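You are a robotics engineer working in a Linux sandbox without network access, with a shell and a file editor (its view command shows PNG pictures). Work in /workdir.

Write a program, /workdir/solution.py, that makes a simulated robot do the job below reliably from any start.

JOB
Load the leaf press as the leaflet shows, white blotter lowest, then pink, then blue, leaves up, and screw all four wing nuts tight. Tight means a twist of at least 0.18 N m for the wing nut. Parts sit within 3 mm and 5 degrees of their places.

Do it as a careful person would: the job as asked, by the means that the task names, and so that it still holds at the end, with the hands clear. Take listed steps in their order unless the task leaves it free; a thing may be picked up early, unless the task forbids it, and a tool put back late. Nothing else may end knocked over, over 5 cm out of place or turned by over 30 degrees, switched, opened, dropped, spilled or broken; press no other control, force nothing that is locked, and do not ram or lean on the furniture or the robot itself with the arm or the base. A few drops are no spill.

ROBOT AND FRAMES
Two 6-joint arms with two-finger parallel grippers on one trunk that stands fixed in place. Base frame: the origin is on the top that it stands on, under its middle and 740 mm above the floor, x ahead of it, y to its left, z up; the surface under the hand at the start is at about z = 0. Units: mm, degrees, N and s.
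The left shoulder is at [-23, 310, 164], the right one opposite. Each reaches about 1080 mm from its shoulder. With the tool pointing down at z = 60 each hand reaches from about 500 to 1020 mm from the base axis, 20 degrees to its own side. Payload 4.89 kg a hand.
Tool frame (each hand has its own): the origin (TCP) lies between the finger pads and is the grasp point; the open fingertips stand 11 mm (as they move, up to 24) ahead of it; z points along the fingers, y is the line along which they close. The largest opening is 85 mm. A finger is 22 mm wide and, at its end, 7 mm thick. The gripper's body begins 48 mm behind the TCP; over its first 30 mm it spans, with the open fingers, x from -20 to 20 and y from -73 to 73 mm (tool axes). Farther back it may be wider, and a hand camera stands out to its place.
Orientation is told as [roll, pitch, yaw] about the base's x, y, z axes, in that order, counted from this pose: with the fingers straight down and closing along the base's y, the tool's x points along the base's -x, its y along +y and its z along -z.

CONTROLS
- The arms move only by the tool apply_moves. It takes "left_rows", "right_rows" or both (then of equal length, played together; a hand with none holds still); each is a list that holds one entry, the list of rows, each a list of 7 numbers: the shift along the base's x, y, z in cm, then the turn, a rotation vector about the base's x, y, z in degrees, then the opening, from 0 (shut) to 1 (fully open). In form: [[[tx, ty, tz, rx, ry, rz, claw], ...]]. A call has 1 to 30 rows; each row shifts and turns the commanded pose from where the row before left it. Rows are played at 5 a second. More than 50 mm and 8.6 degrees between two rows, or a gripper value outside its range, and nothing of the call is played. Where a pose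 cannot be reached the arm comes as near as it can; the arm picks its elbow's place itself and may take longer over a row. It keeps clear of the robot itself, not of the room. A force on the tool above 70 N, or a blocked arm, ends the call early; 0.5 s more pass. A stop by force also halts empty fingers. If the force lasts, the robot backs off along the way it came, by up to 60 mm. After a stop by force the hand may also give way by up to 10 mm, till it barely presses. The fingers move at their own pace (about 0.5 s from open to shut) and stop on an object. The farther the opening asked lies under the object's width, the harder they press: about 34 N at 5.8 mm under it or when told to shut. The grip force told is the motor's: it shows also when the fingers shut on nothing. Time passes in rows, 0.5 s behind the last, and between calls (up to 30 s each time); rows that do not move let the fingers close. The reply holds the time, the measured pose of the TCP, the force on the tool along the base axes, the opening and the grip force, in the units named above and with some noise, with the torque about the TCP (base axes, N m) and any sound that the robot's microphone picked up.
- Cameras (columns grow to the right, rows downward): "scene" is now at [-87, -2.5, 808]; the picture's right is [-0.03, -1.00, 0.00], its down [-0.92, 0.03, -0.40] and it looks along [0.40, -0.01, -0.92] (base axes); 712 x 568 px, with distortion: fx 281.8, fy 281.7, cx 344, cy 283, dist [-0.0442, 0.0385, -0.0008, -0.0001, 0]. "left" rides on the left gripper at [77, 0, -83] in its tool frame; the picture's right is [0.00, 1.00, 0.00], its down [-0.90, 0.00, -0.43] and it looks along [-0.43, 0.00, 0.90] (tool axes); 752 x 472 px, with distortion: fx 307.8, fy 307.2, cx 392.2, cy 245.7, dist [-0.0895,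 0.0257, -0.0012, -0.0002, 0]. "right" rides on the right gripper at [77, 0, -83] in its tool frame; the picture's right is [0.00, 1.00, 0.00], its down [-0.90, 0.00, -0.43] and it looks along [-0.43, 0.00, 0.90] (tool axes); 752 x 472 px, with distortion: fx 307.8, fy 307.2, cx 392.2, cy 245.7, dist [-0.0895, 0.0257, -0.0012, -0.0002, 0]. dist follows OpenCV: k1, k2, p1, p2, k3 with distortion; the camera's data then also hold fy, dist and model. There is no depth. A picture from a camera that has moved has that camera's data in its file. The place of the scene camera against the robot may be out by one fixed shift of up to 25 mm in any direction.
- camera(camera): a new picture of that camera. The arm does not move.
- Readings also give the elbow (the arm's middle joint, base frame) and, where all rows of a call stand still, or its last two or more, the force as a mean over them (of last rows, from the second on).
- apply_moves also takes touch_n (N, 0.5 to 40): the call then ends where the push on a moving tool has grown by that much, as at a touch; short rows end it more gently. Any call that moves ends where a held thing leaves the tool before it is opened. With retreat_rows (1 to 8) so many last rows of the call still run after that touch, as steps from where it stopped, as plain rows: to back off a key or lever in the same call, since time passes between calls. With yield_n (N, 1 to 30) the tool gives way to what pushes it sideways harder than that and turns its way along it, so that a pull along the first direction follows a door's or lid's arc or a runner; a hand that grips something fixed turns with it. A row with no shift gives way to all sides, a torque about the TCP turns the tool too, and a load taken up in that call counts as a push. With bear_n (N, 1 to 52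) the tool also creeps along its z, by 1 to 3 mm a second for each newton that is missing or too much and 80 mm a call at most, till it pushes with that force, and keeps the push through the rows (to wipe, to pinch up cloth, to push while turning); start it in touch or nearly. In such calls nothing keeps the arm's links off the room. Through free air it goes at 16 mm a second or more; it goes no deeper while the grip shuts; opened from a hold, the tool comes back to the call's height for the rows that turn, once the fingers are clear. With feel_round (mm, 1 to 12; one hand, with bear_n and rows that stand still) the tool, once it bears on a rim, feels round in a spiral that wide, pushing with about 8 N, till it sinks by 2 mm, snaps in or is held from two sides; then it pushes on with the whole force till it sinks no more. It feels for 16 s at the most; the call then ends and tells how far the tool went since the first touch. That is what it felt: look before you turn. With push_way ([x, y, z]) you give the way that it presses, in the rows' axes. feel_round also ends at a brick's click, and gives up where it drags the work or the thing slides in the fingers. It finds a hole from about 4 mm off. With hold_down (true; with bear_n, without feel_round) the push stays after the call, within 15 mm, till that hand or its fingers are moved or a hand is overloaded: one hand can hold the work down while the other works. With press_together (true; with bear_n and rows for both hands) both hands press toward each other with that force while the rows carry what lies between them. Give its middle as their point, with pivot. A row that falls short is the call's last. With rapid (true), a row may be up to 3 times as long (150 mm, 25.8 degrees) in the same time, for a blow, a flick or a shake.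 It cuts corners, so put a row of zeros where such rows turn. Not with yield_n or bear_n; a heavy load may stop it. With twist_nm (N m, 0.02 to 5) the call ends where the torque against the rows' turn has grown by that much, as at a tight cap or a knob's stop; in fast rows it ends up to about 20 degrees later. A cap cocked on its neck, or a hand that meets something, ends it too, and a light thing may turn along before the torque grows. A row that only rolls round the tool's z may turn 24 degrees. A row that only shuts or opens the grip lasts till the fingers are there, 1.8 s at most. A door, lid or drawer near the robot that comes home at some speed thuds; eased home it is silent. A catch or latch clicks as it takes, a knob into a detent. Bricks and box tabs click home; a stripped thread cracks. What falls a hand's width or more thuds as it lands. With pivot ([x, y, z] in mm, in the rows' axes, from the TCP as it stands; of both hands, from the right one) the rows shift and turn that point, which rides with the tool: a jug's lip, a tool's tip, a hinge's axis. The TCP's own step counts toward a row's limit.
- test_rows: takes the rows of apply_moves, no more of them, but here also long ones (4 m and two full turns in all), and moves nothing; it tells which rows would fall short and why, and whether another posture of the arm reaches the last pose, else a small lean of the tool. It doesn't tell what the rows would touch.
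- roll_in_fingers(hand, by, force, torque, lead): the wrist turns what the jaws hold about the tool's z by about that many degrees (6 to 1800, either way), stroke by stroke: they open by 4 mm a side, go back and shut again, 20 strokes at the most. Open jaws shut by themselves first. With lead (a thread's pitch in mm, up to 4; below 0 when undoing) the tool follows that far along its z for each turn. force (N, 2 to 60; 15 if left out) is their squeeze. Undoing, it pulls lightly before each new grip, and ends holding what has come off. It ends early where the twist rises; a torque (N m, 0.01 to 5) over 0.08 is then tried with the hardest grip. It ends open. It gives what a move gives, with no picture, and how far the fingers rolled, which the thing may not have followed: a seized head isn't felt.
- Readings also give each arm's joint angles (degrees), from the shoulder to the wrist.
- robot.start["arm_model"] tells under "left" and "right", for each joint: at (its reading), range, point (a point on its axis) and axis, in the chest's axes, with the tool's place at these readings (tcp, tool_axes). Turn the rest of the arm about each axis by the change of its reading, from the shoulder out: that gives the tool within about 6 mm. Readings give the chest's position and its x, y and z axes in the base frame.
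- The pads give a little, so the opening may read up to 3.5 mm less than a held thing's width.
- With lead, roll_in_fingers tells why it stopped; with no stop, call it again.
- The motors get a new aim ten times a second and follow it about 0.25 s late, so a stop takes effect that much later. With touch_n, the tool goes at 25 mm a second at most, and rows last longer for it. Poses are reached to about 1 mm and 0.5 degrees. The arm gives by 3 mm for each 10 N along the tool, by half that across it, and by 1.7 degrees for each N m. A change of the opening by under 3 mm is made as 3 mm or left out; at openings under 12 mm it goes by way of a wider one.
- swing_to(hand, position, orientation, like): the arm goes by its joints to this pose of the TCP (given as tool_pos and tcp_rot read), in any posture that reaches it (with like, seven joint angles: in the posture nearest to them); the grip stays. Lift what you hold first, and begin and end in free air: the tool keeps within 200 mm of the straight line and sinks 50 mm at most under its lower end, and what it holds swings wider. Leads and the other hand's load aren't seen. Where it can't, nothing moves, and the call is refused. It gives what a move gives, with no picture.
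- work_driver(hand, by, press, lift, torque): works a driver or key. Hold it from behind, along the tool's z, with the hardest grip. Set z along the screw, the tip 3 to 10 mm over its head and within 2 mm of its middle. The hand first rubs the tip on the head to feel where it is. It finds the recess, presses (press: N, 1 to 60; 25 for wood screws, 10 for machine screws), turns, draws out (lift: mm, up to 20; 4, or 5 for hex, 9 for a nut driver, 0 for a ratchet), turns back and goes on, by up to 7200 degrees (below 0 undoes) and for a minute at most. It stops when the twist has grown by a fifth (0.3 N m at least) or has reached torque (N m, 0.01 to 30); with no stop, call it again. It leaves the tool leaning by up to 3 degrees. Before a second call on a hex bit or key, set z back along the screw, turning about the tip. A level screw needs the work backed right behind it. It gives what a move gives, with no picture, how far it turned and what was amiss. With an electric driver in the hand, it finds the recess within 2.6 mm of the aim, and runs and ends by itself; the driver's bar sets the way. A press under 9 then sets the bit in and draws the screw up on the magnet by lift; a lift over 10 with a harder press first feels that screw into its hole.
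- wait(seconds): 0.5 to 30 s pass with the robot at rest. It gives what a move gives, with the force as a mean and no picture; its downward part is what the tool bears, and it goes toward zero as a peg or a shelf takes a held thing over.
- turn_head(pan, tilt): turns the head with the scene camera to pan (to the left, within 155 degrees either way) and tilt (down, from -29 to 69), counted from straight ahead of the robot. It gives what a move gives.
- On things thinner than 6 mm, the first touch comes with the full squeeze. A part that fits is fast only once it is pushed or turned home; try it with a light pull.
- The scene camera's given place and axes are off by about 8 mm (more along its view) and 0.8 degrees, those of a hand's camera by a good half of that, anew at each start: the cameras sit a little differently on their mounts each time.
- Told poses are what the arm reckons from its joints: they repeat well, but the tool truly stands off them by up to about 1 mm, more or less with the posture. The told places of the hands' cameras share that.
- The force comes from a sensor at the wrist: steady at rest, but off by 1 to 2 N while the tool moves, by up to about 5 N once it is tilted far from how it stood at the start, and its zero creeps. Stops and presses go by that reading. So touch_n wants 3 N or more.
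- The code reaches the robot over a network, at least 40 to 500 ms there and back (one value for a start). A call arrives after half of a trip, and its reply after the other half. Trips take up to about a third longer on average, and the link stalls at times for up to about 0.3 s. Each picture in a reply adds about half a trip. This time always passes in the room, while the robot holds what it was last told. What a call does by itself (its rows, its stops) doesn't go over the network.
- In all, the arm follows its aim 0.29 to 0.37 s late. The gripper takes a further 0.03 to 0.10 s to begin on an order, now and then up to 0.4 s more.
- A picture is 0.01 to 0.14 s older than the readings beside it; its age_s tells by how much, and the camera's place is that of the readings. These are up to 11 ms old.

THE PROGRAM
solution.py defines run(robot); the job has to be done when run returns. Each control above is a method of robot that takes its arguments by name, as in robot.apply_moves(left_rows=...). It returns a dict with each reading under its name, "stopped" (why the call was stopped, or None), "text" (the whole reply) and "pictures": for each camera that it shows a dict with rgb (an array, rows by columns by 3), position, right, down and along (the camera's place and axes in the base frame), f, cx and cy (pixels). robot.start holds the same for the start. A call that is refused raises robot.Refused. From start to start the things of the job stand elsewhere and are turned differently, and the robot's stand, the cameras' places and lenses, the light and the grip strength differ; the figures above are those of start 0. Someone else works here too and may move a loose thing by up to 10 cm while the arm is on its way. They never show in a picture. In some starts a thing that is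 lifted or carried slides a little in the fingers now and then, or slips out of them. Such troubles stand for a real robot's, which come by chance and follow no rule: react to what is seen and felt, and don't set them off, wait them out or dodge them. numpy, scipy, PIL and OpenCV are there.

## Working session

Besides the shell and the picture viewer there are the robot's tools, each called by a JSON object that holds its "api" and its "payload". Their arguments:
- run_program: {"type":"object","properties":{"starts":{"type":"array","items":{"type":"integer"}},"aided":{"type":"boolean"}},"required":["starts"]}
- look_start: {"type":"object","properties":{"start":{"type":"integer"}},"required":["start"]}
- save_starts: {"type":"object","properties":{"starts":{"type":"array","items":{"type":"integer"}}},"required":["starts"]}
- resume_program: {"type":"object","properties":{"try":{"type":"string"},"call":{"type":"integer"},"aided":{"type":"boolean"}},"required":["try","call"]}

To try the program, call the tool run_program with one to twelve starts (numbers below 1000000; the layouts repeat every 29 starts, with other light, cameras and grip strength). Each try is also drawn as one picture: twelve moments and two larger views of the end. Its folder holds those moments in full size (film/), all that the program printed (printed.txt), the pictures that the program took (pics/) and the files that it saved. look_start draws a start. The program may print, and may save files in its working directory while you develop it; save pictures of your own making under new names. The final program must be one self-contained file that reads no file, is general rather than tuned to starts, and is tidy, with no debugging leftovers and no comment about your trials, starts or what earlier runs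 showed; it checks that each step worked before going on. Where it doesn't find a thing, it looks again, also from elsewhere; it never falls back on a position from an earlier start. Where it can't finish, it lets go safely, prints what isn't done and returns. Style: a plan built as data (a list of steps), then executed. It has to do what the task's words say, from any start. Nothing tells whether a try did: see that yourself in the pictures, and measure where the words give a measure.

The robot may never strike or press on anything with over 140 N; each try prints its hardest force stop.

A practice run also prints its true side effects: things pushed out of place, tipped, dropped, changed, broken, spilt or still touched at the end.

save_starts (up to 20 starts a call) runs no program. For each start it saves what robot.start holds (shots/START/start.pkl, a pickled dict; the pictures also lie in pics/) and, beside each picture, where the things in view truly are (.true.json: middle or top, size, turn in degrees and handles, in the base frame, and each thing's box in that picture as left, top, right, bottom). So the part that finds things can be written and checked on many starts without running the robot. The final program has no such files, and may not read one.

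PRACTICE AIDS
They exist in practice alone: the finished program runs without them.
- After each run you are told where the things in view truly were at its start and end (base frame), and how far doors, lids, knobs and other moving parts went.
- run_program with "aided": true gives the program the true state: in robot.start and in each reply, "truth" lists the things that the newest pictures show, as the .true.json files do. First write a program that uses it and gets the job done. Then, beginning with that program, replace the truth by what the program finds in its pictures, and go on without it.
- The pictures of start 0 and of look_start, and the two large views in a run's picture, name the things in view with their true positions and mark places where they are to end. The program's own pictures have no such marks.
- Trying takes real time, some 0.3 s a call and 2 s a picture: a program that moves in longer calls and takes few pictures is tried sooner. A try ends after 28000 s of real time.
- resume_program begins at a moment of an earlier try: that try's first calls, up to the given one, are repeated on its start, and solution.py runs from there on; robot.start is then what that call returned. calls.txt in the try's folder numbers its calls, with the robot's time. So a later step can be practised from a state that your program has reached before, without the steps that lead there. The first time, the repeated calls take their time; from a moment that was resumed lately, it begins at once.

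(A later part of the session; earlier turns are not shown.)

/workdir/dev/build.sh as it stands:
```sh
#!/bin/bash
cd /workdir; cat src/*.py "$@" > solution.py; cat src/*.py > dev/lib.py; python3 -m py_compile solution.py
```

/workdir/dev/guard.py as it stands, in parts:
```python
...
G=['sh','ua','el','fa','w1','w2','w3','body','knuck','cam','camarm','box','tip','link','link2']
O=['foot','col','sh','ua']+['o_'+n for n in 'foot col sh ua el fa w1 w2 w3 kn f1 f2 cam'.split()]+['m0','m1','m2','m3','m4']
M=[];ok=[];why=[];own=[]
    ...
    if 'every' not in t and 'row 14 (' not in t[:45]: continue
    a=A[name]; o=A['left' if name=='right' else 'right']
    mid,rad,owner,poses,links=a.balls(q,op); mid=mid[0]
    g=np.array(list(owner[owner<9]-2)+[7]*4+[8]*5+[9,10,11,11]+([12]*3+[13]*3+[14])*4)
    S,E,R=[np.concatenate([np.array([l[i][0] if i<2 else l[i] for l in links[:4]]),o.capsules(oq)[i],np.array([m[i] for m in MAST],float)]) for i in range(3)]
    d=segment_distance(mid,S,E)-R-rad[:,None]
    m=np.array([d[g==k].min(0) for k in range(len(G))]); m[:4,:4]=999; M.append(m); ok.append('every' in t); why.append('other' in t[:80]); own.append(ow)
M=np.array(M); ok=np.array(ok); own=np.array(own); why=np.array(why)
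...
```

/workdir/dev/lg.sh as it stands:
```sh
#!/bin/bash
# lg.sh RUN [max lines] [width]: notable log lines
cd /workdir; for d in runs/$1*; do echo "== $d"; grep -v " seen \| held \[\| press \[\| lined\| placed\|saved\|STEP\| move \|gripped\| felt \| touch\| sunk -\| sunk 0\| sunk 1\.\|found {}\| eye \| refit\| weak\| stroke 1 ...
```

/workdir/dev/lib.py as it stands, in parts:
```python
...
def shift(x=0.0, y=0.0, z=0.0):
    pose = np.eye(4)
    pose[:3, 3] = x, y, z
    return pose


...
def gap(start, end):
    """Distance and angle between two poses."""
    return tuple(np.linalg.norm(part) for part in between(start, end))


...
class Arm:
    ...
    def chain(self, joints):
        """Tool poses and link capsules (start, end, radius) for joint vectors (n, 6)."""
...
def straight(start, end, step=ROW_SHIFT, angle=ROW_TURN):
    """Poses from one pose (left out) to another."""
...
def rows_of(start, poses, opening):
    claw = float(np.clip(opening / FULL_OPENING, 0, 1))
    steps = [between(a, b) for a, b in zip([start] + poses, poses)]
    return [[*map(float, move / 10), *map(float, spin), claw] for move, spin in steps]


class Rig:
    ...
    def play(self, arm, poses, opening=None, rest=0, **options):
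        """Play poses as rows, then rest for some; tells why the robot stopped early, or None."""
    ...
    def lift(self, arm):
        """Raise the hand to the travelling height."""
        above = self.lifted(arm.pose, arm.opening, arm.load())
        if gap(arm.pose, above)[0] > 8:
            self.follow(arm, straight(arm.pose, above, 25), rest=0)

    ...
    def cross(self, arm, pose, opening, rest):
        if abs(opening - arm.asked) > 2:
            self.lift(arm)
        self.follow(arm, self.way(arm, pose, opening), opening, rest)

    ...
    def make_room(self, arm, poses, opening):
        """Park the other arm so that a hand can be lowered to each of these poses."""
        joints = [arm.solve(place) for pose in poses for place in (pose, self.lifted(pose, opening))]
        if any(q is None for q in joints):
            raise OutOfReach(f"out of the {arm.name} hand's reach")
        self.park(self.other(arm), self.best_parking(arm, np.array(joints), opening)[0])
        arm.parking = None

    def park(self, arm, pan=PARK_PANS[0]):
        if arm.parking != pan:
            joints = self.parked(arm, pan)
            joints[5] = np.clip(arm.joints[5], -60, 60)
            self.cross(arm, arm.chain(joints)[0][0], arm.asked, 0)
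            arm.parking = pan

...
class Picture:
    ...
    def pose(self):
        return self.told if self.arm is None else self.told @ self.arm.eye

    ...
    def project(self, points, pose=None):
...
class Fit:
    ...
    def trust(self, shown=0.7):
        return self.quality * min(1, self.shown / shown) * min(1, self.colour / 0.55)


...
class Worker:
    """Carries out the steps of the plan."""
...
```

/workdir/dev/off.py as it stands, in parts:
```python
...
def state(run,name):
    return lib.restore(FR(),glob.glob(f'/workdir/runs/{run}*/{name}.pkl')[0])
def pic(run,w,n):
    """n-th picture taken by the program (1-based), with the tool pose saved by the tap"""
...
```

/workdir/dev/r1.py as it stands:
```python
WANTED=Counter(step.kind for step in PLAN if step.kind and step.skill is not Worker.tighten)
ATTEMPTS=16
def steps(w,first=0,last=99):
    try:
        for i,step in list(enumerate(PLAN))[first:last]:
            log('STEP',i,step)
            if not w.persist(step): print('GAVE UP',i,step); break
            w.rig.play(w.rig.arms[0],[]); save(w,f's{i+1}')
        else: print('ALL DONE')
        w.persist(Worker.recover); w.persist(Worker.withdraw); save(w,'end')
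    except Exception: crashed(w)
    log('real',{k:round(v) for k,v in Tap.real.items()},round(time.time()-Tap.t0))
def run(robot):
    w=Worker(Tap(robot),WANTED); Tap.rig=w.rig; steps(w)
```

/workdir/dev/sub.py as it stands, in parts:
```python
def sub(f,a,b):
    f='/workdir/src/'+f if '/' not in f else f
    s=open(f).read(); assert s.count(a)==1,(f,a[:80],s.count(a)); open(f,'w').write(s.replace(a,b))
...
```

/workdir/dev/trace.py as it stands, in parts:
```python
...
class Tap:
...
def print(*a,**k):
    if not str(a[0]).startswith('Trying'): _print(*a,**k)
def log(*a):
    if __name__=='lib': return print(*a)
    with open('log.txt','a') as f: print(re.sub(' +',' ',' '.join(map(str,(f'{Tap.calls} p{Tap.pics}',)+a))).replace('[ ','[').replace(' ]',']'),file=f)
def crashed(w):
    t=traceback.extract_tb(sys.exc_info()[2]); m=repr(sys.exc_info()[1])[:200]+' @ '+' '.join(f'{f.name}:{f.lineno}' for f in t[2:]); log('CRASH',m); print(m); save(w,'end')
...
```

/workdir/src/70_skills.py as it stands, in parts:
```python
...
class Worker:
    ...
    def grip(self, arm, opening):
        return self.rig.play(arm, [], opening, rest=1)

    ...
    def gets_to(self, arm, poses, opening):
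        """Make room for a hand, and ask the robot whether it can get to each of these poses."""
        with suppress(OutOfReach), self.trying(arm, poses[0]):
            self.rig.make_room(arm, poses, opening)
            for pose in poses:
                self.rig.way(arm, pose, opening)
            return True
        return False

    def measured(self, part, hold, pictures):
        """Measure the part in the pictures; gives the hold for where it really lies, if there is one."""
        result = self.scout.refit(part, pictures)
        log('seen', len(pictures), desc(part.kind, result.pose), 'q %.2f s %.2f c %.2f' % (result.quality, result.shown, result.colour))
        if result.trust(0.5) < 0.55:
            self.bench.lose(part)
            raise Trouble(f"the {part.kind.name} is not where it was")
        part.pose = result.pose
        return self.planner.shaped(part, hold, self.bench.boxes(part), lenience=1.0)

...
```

View /tmp/v.png

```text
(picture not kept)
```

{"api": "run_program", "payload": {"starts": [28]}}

```text
start 28: the program ran to its end; ended at 5 s after 6 calls; force stops 0; side effects: none; picture: runs/067_start28/film.png
truly, at the start (base frame, mm): leaf press base middle [243.0, -17.0, 34.0], turned -166.0 degrees; end stop middle [311.0, 262.0, 29.0], turned -89.0 degrees; end stop middle [267.0, 237.0, 29.0], turned -89.0 degrees; ivy blotter middle [429.0, 263.0, 16.0], turned 1.0 degrees; drying card middle [425.0, -358.0, 16.0], turned 0.0 degrees; fern blotter middle [425.0, 439.0, 16.0], turned 1.0 degrees; drying card middle [425.0, -182.0, 16.0], turned 0.0 degrees; willow blotter middle [427.0, 351.0, 16.0], turned 1.0 degrees; drying card middle [425.0, -270.0, 16.0], turned 0.0 degrees; pressing plate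 middle [284.0, 390.0, 19.0], turned -89.0 degrees; clamp batten middle [304.0, -257.0, 12.0], turned -85.0 degrees; wide washer middle [215.0, 401.0, 15.0], turned -89.0 degrees; wide washer middle [217.0, 351.0, 15.0], turned -89.0 degrees; wide washer middle [218.0, 301.0, 15.0], turned -89.0 degrees; wing nut middle [254.0, -234.0, 13.0], turned -124.0 degrees; wing nut middle [193.0, -249.0, 8.0], turned -38.0 degrees
truly, at the end (base frame, mm): leaf press base middle [243.0, -17.0, 34.0], turned -166.0 degrees; end stop middle [311.0, 262.0, 29.0], turned -89.0 degrees; end stop middle [267.0, 237.0, 29.0], turned -89.0 degrees; ivy blotter middle [429.0, 263.0, 16.0], turned 1.0 degrees; drying card middle [425.0, -358.0, 16.0], turned 0.0 degrees; fern blotter middle [425.0, 439.0, 16.0], turned 1.0 degrees; drying card middle [425.0, -182.0, 16.0], turned 0.0 degrees; willow blotter middle [427.0, 351.0, 16.0], turned 1.0 degrees; drying card middle [425.0, -270.0, 16.0], turned 0.0 degrees; pressing plate middle [284.0, 390.0, 19.0], turned -89.0 degrees; clamp batten middle [185.0, -336.0, 11.0], turned -18.0 degrees; clamp batten middle [304.0, -257.0, 12.0], turned -85.0 degrees; wide washer middle [215.0, 401.0, 15.0], turned -89.0 degrees; wide washer middle [217.0, 351.0, 15.0], turned -89.0 degrees; wide washer middle [218.0, 301.0, 15.0], turned -89.0 degrees; wing nut middle [254.0, -234.0, 13.0], turned -124.0 degrees
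OutOfReach('there is no clear way for the left hand') @ way:478
```

```bash
cd /workdir && cat runs/067*/log.txt | cut -c1-220
```

```text
6 p0 CRASH OutOfReach('there is no clear way for the left hand') @ way:478
6 p0 4s saved end
```

```bash
cd /workdir && cat > dev/x5.py <<'EOF'
def run(robot):
    w=Worker(Tap(robot),Counter()); rig=Tap.rig=w.rig; L,R=rig.arms
    try:
        rig.park(R,100)
        P=L.chain(np.array([85,34.5,98.8,157.5,97.1,16.]))[0][0]
        S=shift(70,70,60)@P
        rig.cross(L,S,60,1)
        for real in (85,28,0):
            rig.play(L,[],real,rest=2)
            for claw in (85,28,0):
                poses=straight(S,shift(-10,-10,-20)@P,5.2)
                t=robot.test_rows(left_rows=[rows_of(L.pose,poses,claw)])['text']
                log(real,claw,len(poses),' '.join(t.split())[:150])
        for op,step in ((0,5.2),(0,40),(85,5.2),(28,5.2)):
            rig.play(L,straight(L.pose,S,10),op,rest=1)
            st=rig.play(L,straight(L.pose,shift(-10,-10,-20)@P,step),op,rest=1); log('real',op,step,st,L.pose[:3,3]-P[:3,3], gap(S,L.pose), rig.reply['text'][:200])
    except Exception: crashed(w)
EOF
dev/build.sh dev/trace.py dev/r1.py dev/x5.py
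```

```text
(no output)
```

{"api": "run_program", "payload": {"starts": [28]}}

```text
start 28: the program ran to its end; ended at 46 s after 24 calls; force stops 0; side effects: none; picture: runs/068_start28/film.png
truly, at the start (base frame, mm): leaf press base middle [243.0, -17.0, 34.0], turned -166.0 degrees; end stop middle [311.0, 262.0, 29.0], turned -89.0 degrees; end stop middle [267.0, 237.0, 29.0], turned -89.0 degrees; ivy blotter middle [429.0, 263.0, 16.0], turned 1.0 degrees; drying card middle [425.0, -358.0, 16.0], turned 0.0 degrees; fern blotter middle [425.0, 439.0, 16.0], turned 1.0 degrees; drying card middle [425.0, -182.0, 16.0], turned 0.0 degrees; willow blotter middle [427.0, 351.0, 16.0], turned 1.0 degrees; drying card middle [425.0, -270.0, 16.0], turned 0.0 degrees; pressing plate middle [284.0, 390.0, 19.0], turned -89.0 degrees; clamp batten middle [304.0, -257.0, 12.0], turned -85.0 degrees; wide washer middle [215.0, 401.0, 15.0], turned -89.0 degrees; wide washer middle [217.0, 351.0, 15.0], turned -89.0 degrees; wide washer middle [218.0, 301.0, 15.0], turned -89.0 degrees; wing nut middle [254.0, -234.0, 13.0], turned -124.0 degrees; wing nut middle [193.0, -249.0, 8.0], turned -38.0 degrees
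truly, at the end (base frame, mm): leaf press base middle [243.0, -17.0, 34.0], turned -166.0 degrees; ivy blotter middle [429.0, 263.0, 16.0], turned 1.0 degrees; drying card middle [425.0, -358.0, 16.0], turned 0.0 degrees; fern blotter middle [425.0, 439.0, 16.0], turned 1.0 degrees; drying card middle [425.0, -182.0, 16.0], turned 0.0 degrees; willow blotter middle [427.0, 351.0, 16.0], turned 1.0 degrees; drying card middle [425.0, -270.0, 16.0], turned 0.0 degrees; clamp batten middle [185.0, -336.0, 11.0], turned -18.0 degrees; clamp batten middle [304.0, -257.0, 12.0], turned -85.0 degrees; wing nut middle [254.0, -234.0, 13.0], turned -124.0 degrees; wing nut middle [257.0, -407.0, 6.0], turned 160.0 degrees; wing nut middle [193.0, -249.0, 8.0], turned -38.0 degrees; parts board middle [355.0, -270.0, 7.0], turned -90.0 degrees
```

```bash
cd /workdir && cat runs/068*/log.txt | cut -c1-260
```

```text
5 p0 85 85 27 every row is in reach
5 p0 85 28 27 every row is in reach
5 p0 85 0 27 every row is in reach
6 p0 28 85 27 left hand would fall short: row 26, 27 (row 26: the arm would meet the robot's body; short by 5.0 mm and 0.0 degrees; no clear posture reaches the las
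6 p0 28 28 27 left hand would fall short: row 26, 27 (row 26: the arm would meet the robot's body; short by 5.0 mm and 0.0 degrees; no clear posture reaches the las
6 p0 28 0 27 left hand would fall short: row 26, 27 (row 26: the arm would meet the robot's body; short by 5.0 mm and 0.0 degrees; no clear posture reaches the las
7 p0 0 85 27 left hand would fall short: row 25, 26, 27 (row 25: the arm would meet the robot's body; short by 5.0 mm and 0.0 degrees; no clear posture reaches the
7 p0 0 28 27 left hand would fall short: row 25, 26, 27 (row 25: the arm would meet the robot's body; short by 5.0 mm and 0.0 degrees; no clear posture reaches the
7 p0 0 0 27 left hand would fall short: row 25, 26, 27 (row 25: the arm would meet the robot's body; short by 5.0 mm and 0.0 degrees; no clear posture reaches the
9 p0 real 0 5.2 None [-0.3 -0.4 -11.] (np.float64(122.2332943669112), np.float64(0.1308465638856918)) clock: 20.7
left_tool_pos: [18.3, -302.7, 56.2]
left_tcp_rot: [-0.4, -25.1, -67.3]
left_wrist_force: [-1.7, 1.5, 0.4]
left_wrist_torque: [-0.17, -0.17, 0.1]
left_grip_width: 0.0
left_grip_force: 35.3

11 p0 real 0 40 None [-1.3 -0.9 -11.4] (np.float64(123.32965098606078), np.float64(0.39680602431476264)) clock: 25.8
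left_tool_pos: [17.3, -303.2, 55.8]
left_tcp_rot: [-0.3, -25.1, -67.8]
left_wrist_force: [-1.7, 1.8, 0.7]
left_wrist_torque: [-0.2, -0.15, 0.1]
left_grip_width: 0.0
left_grip_force: 34.8
l
13 p0 real 85 5.2 None [-10.7 -9.9 -21.1] (np.float64(139.55516883130838), np.float64(0.27592256453450564)) clock: 35.8
left_tool_pos: [7.9, -312.2, 46.1]
left_tcp_rot: [-0.2, -24.9, -67.4]
left_wrist_force: [-1.7, 1.6, 0.2]
left_wrist_torque: [-0.2, -0.16, 0.1]
left_grip_width: 85.1
left_grip_force: 0.0
le
15 p0 real 28 5.2 None [-6.5 -5. -16.2] (np.float64(131.47433292237378), np.float64(0.30698122825277074)) clock: 45.7
left_tool_pos: [12.1, -307.3, 51.0]
left_tcp_rot: [-0.5, -25.4, -67.3]
left_wrist_force: [-1.4, 1.6, 0.4]
left_wrist_torque: [-0.19, -0.12, 0.09]
left_grip_width: 28.5
left_grip_force: 0.1
```

```bash
cd /workdir && sed -i 's/^    a=A\[name\]; o=A/    op=40.; a=A[name]; o=A/' dev/guard.py && sed -i 's/ own.append(ow)/ own.append(a.clearance(q,op,o.capsules(oq),guard=0)[0][0])/' dev/guard.py && cat >> dev/guard.py <<'EOF'
print('own blocked pct',np.percentile(own[~ok],(50,90,99,100)),'own ok pct',np.percentile(own[ok],(0,1,10,50)))
flatM=M.reshape(len(M),-1); am=flatM.argmin(1)
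for k in np.unique(am):
    s=am==k
    if s.sum()>12:
        i,j=np.unravel_index(k,M.shape[1:]); v=flatM[s,k]
        print(G[i],O[j],s.sum(),'ok',np.percentile(v[ok[s]],(0,5,25)).round() if ok[s].any() else '-','blocked',np.percentile(v[~ok[s]],(75,95,100)).round() if (~ok[s]).any() else '-')
EOF
dev/py dev/guard.py
```

```text
Traceback (most recent call last):
  File "/workdir/dev/guard.py", line 14, in <module>
    m=np.array([d[g==k].min(0) for k in range(len(G))]); m[:4,:4]=999; M.append(m); ok.append('every' in t); why.append('other' in t[:80]); own.append(a.clearance(q,op,o.capsules(oq),guard=0)[0][0])
                ~^^^^^^
IndexError: boolean index did not match indexed array along axis 0; size of axis is 78 but size of corresponding boolean axis is 74
```

```bash
cd /workdir && sed -i 's/(\[12\]\*3+\[13\]\*3+\[14\])\*4/([12]*4+[13]*3+[14])*4/' dev/guard.py && dev/py dev/guard.py
```

```text
now: false ok 713 false blocked 194 max own blocked [33.67 33.7  34.34 34.61 35.27 37.   41.19 41.48]
blocked 804 explained 600
w1 col lowest ok 28.5 n 221 p1 30.0
link2 o_foot lowest ok 26.1 n 81 p1 29.4
link foot lowest ok 24.2 n 41 p1 28.6
knuck ua lowest ok 32.9 n 34 p1 36.1
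ua m4 lowest ok 20.9 n 29 p1 25.6
knuck o_ua lowest ok 29.6 n 24 p1 31.9
cam ua lowest ok 29.4 n 21 p1 35.4
link o_foot lowest ok 21.8 n 21 p1 28.7
w1 sh lowest ok 38.0 n 11 p1 41.4
box o_foot lowest ok 38.1 n 11 p1 45.3
body ua lowest ok 54.2 n 10 p1 61.5
link2 m3 lowest ok 13.0 n 9 p1 17.6
cam o_col lowest ok 9.7 n 8 p1 15.2
cam o_ua lowest ok 19.6 n 7 p1 29.0
link2 ua lowest ok 37.0 n 7 p1 42.6
w1 o_sh lowest ok 30.5 n 6 p1 42.5
box o_ua lowest ok 25.3 n 6 p1 33.2
w2 m4 lowest ok -15.8 n 5 p1 -12.7
fa m2 lowest ok 59.8 n 4 p1 74.3
w1 foot lowest ok 77.3 n 4 p1 108.9
knuck o_foot lowest ok 18.0 n 4 p1 28.1
w3 o_col lowest ok 15.4 n 3 p1 20.7
tip o_sh lowest ok 23.4 n 3 p1 28.7
tip m0 lowest ok -3.6 n 3 p1 7.6
box o_col lowest ok 8.6 n 2 p1 16.1
unexplained 229
('link2', 'o_foot') 34 [26.  30.  35.4 37. ]
('w2', 'm4') 23 [-16.   -9.    0.8   6. ]
('link', 'o_foot') 19 [22. 25. 35. 42.]
('w1', 'col') 12 [29.  29.  30.9 31. ]
('knuck', 'o_col') 12 [ 5.   7.5 10.  14. ]
('ua', 'm4') 12 [21.  23.  25.9 29. ]
('tip', 'o_foot') 11 [11. 18. 24. 33.]
('tip', 'foot') 8 [14.  20.  23.9 26. ]
('knuck', 'o_foot') 6 [18. 21. 23. 25.]
('w1', 'm4') 6 [-13.  -5.   2.   4.]
('knuck', 'o_sh') 6 [ 6. 13. 14. 15.]
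('body', 'o_ua') 5 [26.  28.  31.6 34. ]
('cam', 'o_col') 5 [11. 13. 15. 15.]
('link2', 'col') 4 [20.  31.  37.5 39. ]
own blocked pct [12.88 25.42 33.66 41.48] own ok pct [-21.99 -18.44  -0.29  25.28]
ua m4 20 ok [ 39.  40. 115.] blocked [22. 22. 22.]
el m4 183 ok [-5.  7. 17.] blocked [11. 18. 23.]
fa m4 16 ok [-4.  1.  5.] blocked [-9. -8. -8.]
w1 col 335 ok [29. 30. 35.] blocked [24. 29. 41.]
w2 sh 14 ok [32. 33. 35.] blocked [29. 32. 33.]
w2 ua 56 ok [30. 32. 36.] blocked [28. 32. 33.]
w2 o_col 43 ok [ 4.  6. 12.] blocked [10. 21. 25.]
w2 o_sh 17 ok [19. 19. 25.] blocked [16. 17. 17.]
w2 o_ua 164 ok [ 4.  6. 18.] blocked [13. 17. 19.]
w2 m1 20 ok [-14. -13.  -4.] blocked [11. 11. 11.]
w2 m2 18 ok [-14.  -9.  -3.] blocked [28. 31. 32.]
w2 m4 253 ok [-16. -11.   1.] blocked [-3.  3. 16.]
w3 o_ua 14 ok [20. 22. 26.] blocked [20. 23. 24.]
body o_sh 17 ok [4. 6. 9.] blocked [ 8. 12. 14.]
knuck sh 106 ok [ 4. 15. 27.] blocked [16. 21. 25.]
knuck o_foot 27 ok [29. 30. 37.] blocked [19. 24. 25.]
knuck o_col 198 ok [ 3. 14. 24.] blocked [19. 26. 32.]
knuck o_sh 140 ok [ 6. 16. 25.] blocked [16. 18. 22.]
knuck m1 46 ok [-16. -13.   3.] blocked -
knuck m2 43 ok [-16. -14.  -3.] blocked [-15. -15. -15.]
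cam sh 108 ok [10. 17. 24.] blocked [14. 21. 26.]
cam o_col 89 ok [10. 12. 22.] blocked [14. 16. 19.]
cam o_sh 118 ok [ 3.  8. 20.] blocked [11. 16. 19.]
cam m1 23 ok [-4. -2.  8.] blocked -
box sh 34 ok [25. 25. 31.] blocked [14. 20. 25.]
box o_col 57 ok [ 9. 12. 20.] blocked [13. 17. 19.]
box o_sh 54 ok [ 4.  7. 19.] blocked [10. 19. 22.]
tip foot 82 ok [16. 20. 24.] blocked [17. 25. 32.]
tip o_foot 72 ok [16. 23. 28.] blocked [17. 24. 33.]
tip o_col 20 ok [ 4. 11. 19.] blocked [14. 15. 15.]
tip m0 15 ok [-4.  1. 11.] blocked [-8. -6. -6.]
link2 o_foot 25 ok [30. 30. 35.] blocked [29. 32. 34.]
```

```bash
cd /workdir && cat > /tmp/ed.py <<'EOF'
from sub import *
sub('src/70_skills.py','''            self.rig.make_room(arm, poses, opening)
            for pose in poses:
''','''            self.rig.make_room(arm, poses, opening)
            if abs(opening - arm.asked) > 2:    # the robot judges by the fingers as they stand
                self.rig.lift(arm)
                self.grip(arm, opening)
            for pose in poses:
''')
sub('src/70_skills.py','''        if result.trust(0.5) < 0.55:
''','''        if result.trust(0.5) < 0.55 and min(result.quality, result.shown) < 0.85:   # glare may hide its colour
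''')
EOF
dev/py /tmp/ed.py; sed -i '/^ATTEMPTS=16/d' dev/r1.py; dev/build.sh dev/trace.py dev/r1.py
```

```text
(no output)
```

{"api": "run_program", "payload": {"starts": [63,70]}}

```text
start 63: the program ran to its end; ended at 2528 s after 1342 calls; force stops 0; side effects: none; picture: runs/069_start63/film.png
truly, at the start (base frame, mm): leaf press base middle [246.0, -87.0, 34.0], turned -62.0 degrees; end stop middle [310.0, 136.0, 29.0], turned -88.0 degrees; end stop middle [267.0, 110.0, 29.0], turned -88.0 degrees; ivy blotter middle [428.0, 139.0, 16.0], turned 2.0 degrees; drying card middle [425.0, -467.0, 16.0], turned -2.0 degrees; fern blotter middle [420.0, 315.0, 16.0], turned 2.0 degrees; drying card middle [431.0, -291.0, 16.0], turned -2.0 degrees; willow blotter middle [424.0, 227.0, 16.0], turned 2.0 degrees; drying card middle [428.0, -379.0, 16.0], turned -2.0 degrees; pressing plate middle [280.0, 263.0, 19.0], turned -88.0 degrees; clamp batten middle [191.0, -490.0, 11.0], turned -105.0 degrees; clamp batten middle [276.0, -490.0, 12.0], turned 78.0 degrees; wide washer middle [210.0, 323.0, 15.0], turned -88.0 degrees; wide washer middle [212.0, 273.0, 15.0], turned -88.0 degrees; wide washer middle [214.0, 223.0, 15.0], turned -88.0 degrees; wide washer middle [216.0, 173.0, 15.0], turned -88.0 degrees
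truly, at the end (base frame, mm): leaf press base middle [248.0, -102.0, 34.0], turned -60.0 degrees; end stop middle [290.0, -176.0, 25.0], turned 28.0 degrees; end stop middle [205.0, -27.0, 25.0], turned 34.0 degrees; drying card middle [248.0, -101.0, 33.0], turned 120.0 degrees; fern blotter middle [248.0, -102.0, 22.0], turned -61.0 degrees; drying card middle [248.0, -102.0, 19.0], turned -60.0 degrees; pressing plate middle [248.0, -102.0, 39.0], turned -60.0 degrees; clamp batten middle [272.0, -145.0, 49.0], turned 29.0 degrees; clamp batten middle [223.0, -59.0, 49.0], turned -150.0 degrees; wide washer middle [244.0, -161.0, 56.0], turned 2.0 degrees; wide washer middle [301.0, -129.0, 56.0], turned 37.0 degrees; wide washer middle [195.0, -75.0, 56.0], turned 32.0 degrees; wing nut middle [194.0, -75.0, 66.0], turned 78.0 degrees; wing nut middle [252.0, -42.0, 66.0], turned 146.0 degrees; wing nut middle [301.0, -129.0, 66.0], turned 83.0 degrees; wing nut middle [244.0, -162.0, 66.0], turned 79.0 degrees
ALL DONE

start 70: the program ran to its end; ended at 2648 s after 1522 calls; force stops 0; side effects: none; picture: runs/069_start70/film.png
truly, at the start (base frame, mm): leaf press base middle [230.0, 41.0, 34.0], turned 106.0 degrees; end stop middle [293.0, 286.0, 29.0], turned -88.0 degrees; end stop middle [250.0, 261.0, 29.0], turned -88.0 degrees; ivy blotter middle [411.0, 287.0, 16.0], turned 2.0 degrees; drying card middle [425.0, -308.0, 16.0], turned 0.0 degrees; fern blotter middle [406.0, 463.0, 16.0], turned 2.0 degrees; drying card middle [425.0, -132.0, 16.0], turned 0.0 degrees; willow blotter middle [408.0, 375.0, 16.0], turned 2.0 degrees; drying card middle [425.0, -220.0, 16.0], turned 0.0 degrees; pressing plate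 middle [265.0, 413.0, 19.0], turned -88.0 degrees; clamp batten middle [92.0, -104.0, 6.0], turned -139.0 degrees; clamp batten middle [222.0, -179.0, 12.0], turned 101.0 degrees; wide washer middle [200.0, 324.0, 15.0], turned -88.0 degrees; wing nut middle [214.0, -100.0, 13.0], turned 170.0 degrees; wing nut middle [139.0, -200.0, 7.0], turned -9.0 degrees; wing nut middle [77.0, -179.0, 7.0], turned 83.0 degrees
truly, at the end (base frame, mm): leaf press base middle [239.0, 52.0, 34.0], turned 110.0 degrees; end stop middle [269.0, -29.0, 25.0], turned 19.0 degrees; end stop middle [210.0, 133.0, 25.0], turned 21.0 degrees; ivy blotter middle [239.0, 52.0, 15.0], turned -70.0 degrees; drying card middle [239.0, 51.0, 33.0], turned -70.0 degrees; fern blotter middle [239.0, 51.0, 22.0], turned -70.0 degrees; drying card middle [239.0, 52.0, 19.0], turned -70.0 degrees; willow blotter middle [239.0, 51.0, 29.0], turned -70.0 degrees; pressing plate middle [239.0, 53.0, 39.0], turned -70.0 degrees; clamp batten middle [222.0, 99.0, 49.0], turned 19.0 degrees; clamp batten middle [256.0, 6.0, 49.0], turned -160.0 degrees; wide washer middle [225.0, -6.0, 56.0], turned 72.0 degrees; wide washer middle [253.0, 110.0, 56.0], turned 109.0 degrees; wide washer middle [287.0, 17.0, 56.0], turned -153.0 degrees; wide washer middle [191.0, 88.0, 56.0], turned -33.0 degrees; wing nut middle [191.0, 88.0, 66.0], turned 89.0 degrees
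ALL DONE
```

```bash
cd /workdir; dev/lg.sh 069 110 170 | grep -v "0.7 None\|/84 "
```

```text
== runs/069_start63
87 p22 candidate clamp batten 0.62 [190. -491. 11.6] yaw 74.7 tilt 2.1
105 p25 held MOVED [2. 0.1 0. -0.1 -0.6 -0.] 0.99 [-0.4 0.3 -2.3 0.1 -1.7 0.] 0.98
113 p26 sunk 2.6 drop 0.0
255 p56 held MOVED [0.9 -0.8 0. -0.1 1.2 0.2] 0.59 [-0.9 -1.2 -1.7 0.1 -0.1 0.1] 0.91
404 p87 vetoed
408 p87 vetoed
412 p87 vetoed
416 p87 vetoed
441 p91 sunk 22.6 drop 0.0
584 p121 reconsider
732 p134 stroke 29/180 tip 70.3 3.1 [0. 0.1 2.] -0.06 True 
885 p147 stroke 34/180 tip 69.9 3.1 [0.9 0.8 0.2] -0.11 True 
1038 p160 stroke 42/180 tip 70.2 3.1 [1. 0.2 0.7] -0.11 True 
1197 p173 stroke 27/180 tip 70.1 2.9 [1.3 -0.3 -0.1] -0.07 True 
1342 p186 real {'test_rows': 48, 'apply_moves': 1454, 'camera': 166} 1789
1338 p186 2517s saved s30
== runs/069_start70
189 p42 held MOVED [-0.8 -0.4 0. -0.1 0.8 0.2] 0.85 [0.8 0.3 2.8 0. -0.2 0.] 0.98
352 p78 held MOVED [-0.1 -1. -0. -0. 2.3 0.6] 0.64 [0. 0.1 4. -0. 0. 0.1] 0.88
389 p85 sunk 23.0 drop 0.0
553 p121 reconsider
704 p134 stroke 40/180 tip 70.5 3.1 [0.2 0.3 0.3] -0.1 True 
857 p147 stroke 29/180 tip 70.3 3.1 [-0.1 -0.7 0.3] -0.12 True 
876 p150 held MOVED [-1.4 -0.6 -0. 0. -0.6 -0.7] 0.55 [-0.4 -0.6 2.3 -0. 0.5 -0.1] 0.75
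1008 p160 stroke 32/180 tip 70.1 3.1 [0.9 0.5 0.6] -0.07 True 
1016 p160 vetoed
1023 p162 reconsider
1053 p167 reconsider
1068 p169 stopped: stopped in row 16 (left hand): the held thing left the tool; the commanded pose is now the measured one 25.2 0.0
1068 p169 TROUBLE the wing nut slipped out of the left hand
1100 p177 TROUBLE the wing nut is not where it was
1130 p185 TROUBLE the wing nut is not where it was
1159 p191 TROUBLE the fingers did not close on the wing nut
1173 p195 SHOVE [95.3 -13.2 17.2] yaw 39.8 tilt 8.8 right [44.7 -107.9 0.] 24.99999999999997
1202 p200 reconsider
1238 p205 stopped: stopped in row 3 (right hand): the held thing left the tool; the commanded pose is now the measured one 25.6 0.1
1238 p205 TROUBLE the wing nut slipped out of the right hand
1261 p211 held MOVED [-2.1 0.4 -0. -0. 0.8 0.9] 0.22 [1. -0.4 5.3 0.1 -1.4 -0.6] 0.95
1373 p218 stroke 39/180 tip 69.5 3.1 [-0.6 -0.4 0.4] -0.12 True 
1522 p231 real {'test_rows': 109, 'apply_moves': 1377, 'camera': 186} 2147
1519 p231 2640s saved s30
```

```bash
cd /workdir && awk '$1>=1008 && $1<=1275' runs/069_start70/log.txt | grep -v "refit\|0.7 None\| press " | cut -c1-170; for d in runs/069*; do grep "/84 " $d/log.txt | cut -c1-90; done
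```

```text
1008 p160 stopped: stopped in row 3 (left hand): the torque grew by the amount asked; the commanded pose is now the measured one 3.1 37.4
1008 p160 stroke 32/180 tip 70.1 3.1 [0.9 0.5 0.6] -0.07 True 
1010 p160 1532s saved s21
1010 p160 STEP 21 run down: wing nut at (-50.0, 33.0), 63 mm up
1010 p160 move [258.6 -345.6 12.9] yaw 167.4 tilt 88.7 left -18 False 1 0
1016 p160 vetoed
1016 p160 move [258.6 -345.6 12.9] yaw 167.4 tilt 88.7 left 0 False 2 0
1020 p161 seen 1 [257.8 -342.2 12.9] yaw -79.9 tilt 88.1 q 0.88 s 1.00 c 0.96
1023 p162 seen 2 [257.8 -342.7 12.2] yaw -73.0 tilt 89.3 q 0.81 s 1.00 c 0.95
1023 p162 reconsider
1023 p162 move [257.8 -342.7 12.2] yaw -73.0 tilt 89.3 left -10 False 2 1
1029 p163 seen 1 [257.2 -342.8 12.6] yaw -71.1 tilt 89.9 q 0.72 s 1.00 c 0.89
1032 p164 seen 2 [257. -343. 12.1] yaw -69.8 tilt 90.2 q 0.72 s 1.00 c 0.89
1035 p164 gripped 17.2 24.4 [0.7 -0.3 0.9] [0. 0.7 0.] False
1039 p165 held [0.7 -0.5 -0. -0. 2.3 -1.6] 0.81 [-0.8 -0.6 0.2 0. 2.1 1.5] 0.81
1042 p165 touch [0.1 -0.2 1.6] [1.8 -0.2 0.8]
1044 p165 move [151. -135. 6.5] yaw 60.0 tilt 90.0 left -18 False 1 0
1050 p166 seen 1 [154.9 -135.9 9.2] yaw -150.9 tilt 117.8 q 0.84 s 1.00 c 0.96
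1053 p167 seen 2 [153.3 -136.1 6.1] yaw 152.1 tilt 90.7 q 0.83 s 1.00 c 0.96
1053 p167 reconsider
1053 p167 move [153.3 -136.1 6.1] yaw 152.1 tilt 90.7 left 40 True 1 0
1058 p168 seen 1 [153.4 -135.6 6.6] yaw 151.6 tilt 90.3 q 0.98 s 1.00 c 1.00
1061 p169 seen 2 [153.3 -136.6 4.7] yaw 164.9 tilt 94.0 q 0.89 s 1.00 c 0.97
1065 p169 gripped 31.2 20.1 [2.1 0.3 3.3] [0.4 0.4 -1.3] True
1068 p169 stopped: stopped in row 16 (left hand): the held thing left the tool; the commanded pose is now the measured one 25.2 0.0
1068 p169 TROUBLE the wing nut slipped out of the left hand
1092 p175 candidate wing nut 0.79 [95.4 -14. 17.8] yaw 39.8 tilt 7.0
1095 p176 move [95.4 -14. 17.8] yaw 39.8 tilt 7.0 right 32 False 1 0
1100 p177 seen 1 [95.2 -13.9 18.2] yaw 39.4 tilt 10.1 q 0.53 s 1.00 c 0.86
1100 p177 TROUBLE the wing nut is not where it was
1118 p182 candidate wing nut 0.83 [94.9 -13. 15.7] yaw 40.2 tilt 8.8
1121 p183 move [94.9 -13. 15.7] yaw 40.2 tilt 8.8 left 25 False 1 0
1127 p184 seen 1 [94.6 -16.5 10.4] yaw 32.9 tilt 23.2 q 0.71 s 1.00 c 0.85
1130 p185 seen 2 [95. -13.2 17.5] yaw 33.1 tilt 23.9 q 0.51 s 1.00 c 0.68
1130 p185 TROUBLE the wing nut is not where it was
1141 p188 candidate wing nut 0.81 [94.9 -13.2 16.3] yaw 39.3 tilt 9.1
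1144 p189 move [94.9 -13.2 16.3] yaw 39.3 tilt 9.1 left 40 False 1 0
1149 p190 seen 1 [93. -17.9 10.1] yaw 47.1 tilt 7.4 q 0.58 s 1.00 c 0.81
1152 p191 seen 2 [94.9 -13.3 17.3] yaw 43.6 tilt 9.2 q 0.59 s 1.00 c 0.79
1155 p191 weak 26.8 0.0
1156 p191 weak 24.0 0.1
1157 p191 weak 20.8 0.0
1158 p191 weak 18.0 0.2
1158 p191 gripped 18.0 0.2 [0.7 -0.1 0.9] [-0.2 -0.2 0.5] False
1159 p191 TROUBLE the fingers did not close on the wing nut
1170 p194 candidate wing nut 0.78 [95.3 -13.2 17.2] yaw 39.8 tilt 8.8
1173 p195 SHOVE [95.3 -13.2 17.2] yaw 39.8 tilt 8.8 right [44.7 -107.9 0.] 24.99999999999997
1191 p197 candidate wing nut 0.95 [107. -94.5 6.4] yaw 132.4 tilt 91.2
1194 p198 move [107. -94.5 6.4] yaw 132.4 tilt 91.2 right 40 True 1 0
1199 p199 seen 1 [107.2 -94.2 6.5] yaw 134.1 tilt 91.7 q 0.86 s 1.00 c 0.99
1202 p200 seen 2 [107.2 -94.2 6.3] yaw 137.6 tilt 92.5 q 0.82 s 1.00 c 0.99
1202 p200 reconsider
1202 p200 move [107.2 -94.2 6.3] yaw 137.6 tilt 92.5 right -10 False 2 1
1208 p201 seen 1 [107.1 -94.8 6.8] yaw 124.3 tilt 89.2 q 0.80 s 1.00 c 0.87
1211 p202 seen 2 [107.3 -94.7 6.4] yaw 126.7 tilt 89.8 q 0.74 s 1.00 c 0.87
1215 p202 gripped 16.8 23.9 [-0.3 0. 0.6] [0. 0. 0.8] False
1219 p203 held [-0. -0. -0. -0. 0.1 -0.6] 0.95 [-0.3 -0. 0.5 0. -0.4 0.3] 0.91
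1221 p203 touch [-0.1 0.3 1.7] [-0.7 0.4 1.1]
1223 p203 move [148. -72. 6.5] yaw 30.0 tilt 90.0 right 32 False 1 0
1229 p204 seen 1 [149.3 -72.6 6.6] yaw 122.2 tilt 90.4 q 0.94 s 1.00 c 1.00
1232 p205 seen 2 [149.2 -72.7 6.4] yaw 122.6 tilt 90.5 q 0.93 s 1.00 c 0.96
1235 p205 gripped 31.2 18.6 [3.5 1.9 3.1] [1.5 1.8 -0.7] True
1238 p205 stopped: stopped in row 3 (right hand): the held thing left the tool; the commanded pose is now the measured one 25.6 0.1
1238 p205 TROUBLE the wing nut slipped out of the right hand
1244 p207 candidate wing nut 0.92 [176.4 -65.6 11.8] yaw 81.5 tilt 1.3
1247 p208 move [176.4 -65.6 11.8] yaw 81.5 tilt 1.3 right 0 False 0 0
1252 p209 seen 1 [176.4 -65.8 9.3] yaw 81.6 tilt 1.7 q 0.92 s 1.00 c 0.97
1255 p210 seen 2 [176.3 -65.9 8.6] yaw 81.4 tilt 1.4 q 0.90 s 1.00 c 0.96
1257 p210 gripped 31.9 24.6 [-0.9 0.4 0.3] [0.4 1. -0.2] False
1261 p211 held MOVED [-2.1 0.4 -0. -0. 0.8 0.9] 0.22 [1. -0.4 5.3 0.1 -1.4 -0.6] 0.95
1264 p212 held [-0.3 -0.2 0. -0.1 -0.2 -0.1] 0.98 [0.8 -0.2 -0.7 0.1 -0.5 0.1] 0.97
1266 p212 lined [0.1 -0.4 -0.1] [-0.2 -0.1 0.]
1268 p212 touch [0. -0.3 0.1] [-1.4 -1. 0.7]
1269 p213 held [0.1 0.2 0. -0. -0.3 -0.5] 0.99 [0.6 0.2 -1. 0. -0.7 0.5] 0.98
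1270 p213 touch [0. 0. 4.6] [-0.8 -0.1 0.7]
1270 p213 sunk 1.6 drop 0.0
1274 p214 placed [-50.2 33.5 73.7] yaw -0.4 tilt 0.7 q 0.97 s 1.00 c 0.97
1209 p174 stroke 60/84 tip 67.6 3.1 [0.1 0.8 2.9] -0.21 True 
1218 p175 stroke 22/84 tip 68.0 3.1 [1.2 -0.3 1.] -0.19 True 
1230 p176 stroke 49/84 tip 67.6 3.1 [1. 0.3 1.4] -0.1 True 
1239 p177 stroke 5/84 tip 68.1 2.9 [1.6 0.4 1.3] -0.04 True 
1250 p178 stroke 76/84 tip 67.9 3.1 [0.6 0.5 1.3] -0.19 True 
1258 p179 stroke 5/84 tip 67.9 2.9 [0.6 0.7 1.5] -0.1 True 
1270 p180 stroke 83/84 tip 67.7 3.1 [-0.4 6.7 27.7] 0.37 False 
1280 p181 stroke 4/84 tip 71.1 3.1 [1.7 0.4 1.4] -0.18 True 
1291 p182 stroke 21/84 tip 68.6 3.1 [1.3 0.1 1.5] 0.1 True 
1303 p183 stroke 35/84 tip 67.5 2.9 [1.3 1.7 1.5] -0.08 True 
1313 p184 stroke 6/84 tip 69.0 2.9 [1.4 0.4 1.5] -0.02 True 
1324 p185 stroke 4/84 tip 68.9 3.1 [0.7 0.6 0.7] -0.16 True 
1336 p186 stroke 22/84 tip 68.1 3.1 [1. 0.1 1.] 0.12 True 
1385 p219 stroke 49/84 tip 67.5 3.1 [-0.8 -0.1 2.] -0.22 True 
1394 p220 stroke 2/84 tip 67.8 3.1 [-0.8 -0.2 1.3] -0.16 True 
1406 p221 stroke 58/84 tip 67.1 3.1 [-0.8 0.6 1.5] 0.03 True 
1416 p222 stroke 7/84 tip 67.8 2.9 [-0.7 -0.2 2.4] -0.03 True 
1428 p223 stroke 83/84 tip 67.3 3.1 [-1.9 -2.8 26.7] 0.28 False 
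1439 p224 stroke 6/84 tip 67.4 2.9 [-1.7 -0.5 2.3] -0.02 True 
1451 p225 stroke 66/84 tip 68.0 3.1 [0.9 0.9 0.7] -0.19 True 
1460 p226 stroke 3/84 tip 67.9 3.1 [-0.4 0.7 0.2] -0.12 True 
1472 p227 stroke 14/84 tip 67.7 2.9 [-1.2 -1. 1.8] -0.1 True 
1483 p228 stroke 34/84 tip 67.8 3.1 [-0.8 0.1 1.8] 0.02 True 
1491 p229 stroke 4/84 tip 68.0 2.9 [0.2 1.2 0.5] -0.1 True 
1503 p230 stroke 5/84 tip 67.7 2.9 [-1.9 -0.3 2.1] -0.12 True 
1517 p231 stroke 9/84 tip 67.8 2.9 [-0.2 0. 1.9] -0.1 True 
```

View /workdir/runs/069_start70/film.png

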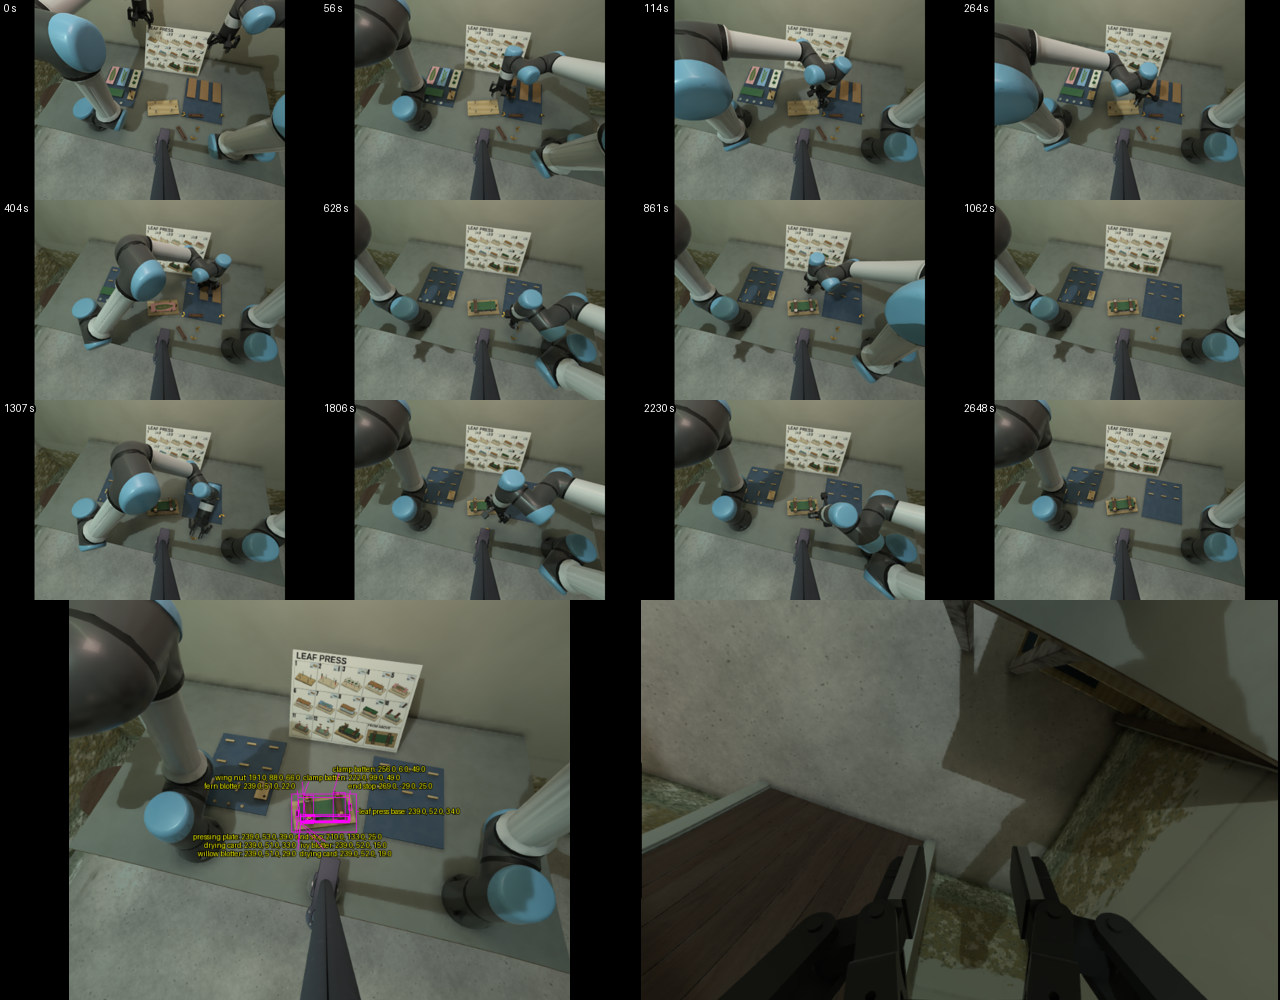

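```bash
cd /workdir && cat > /tmp/q.py <<'EOF'
from off import *
w=state('069_start70','s21')
ims=[]
for n in (174,175,177,182,184,185,190,191):
    p=pic('069_start70',w,n); im=np.uint8(p.rgb).copy()
    u=p.project(np.array((95,-13,12.),float)).astype(int); im=cv2.copyMakeBorder(im,60,60,60,60,0); u+=60; c=im[u[1]-40:u[1]+40,u[0]-40:u[0]+40]
    ims.append(cv2.resize(c,None,fx=4,fy=4,interpolation=cv2.INTER_CUBIC))
cv2.imwrite('/tmp/v.png',np.vstack([np.hstack(ims[:4]),np.hstack(ims[4:])])[...,::-1])
EOF
dev/py /tmp/q.py
```

```text
(no output)
```

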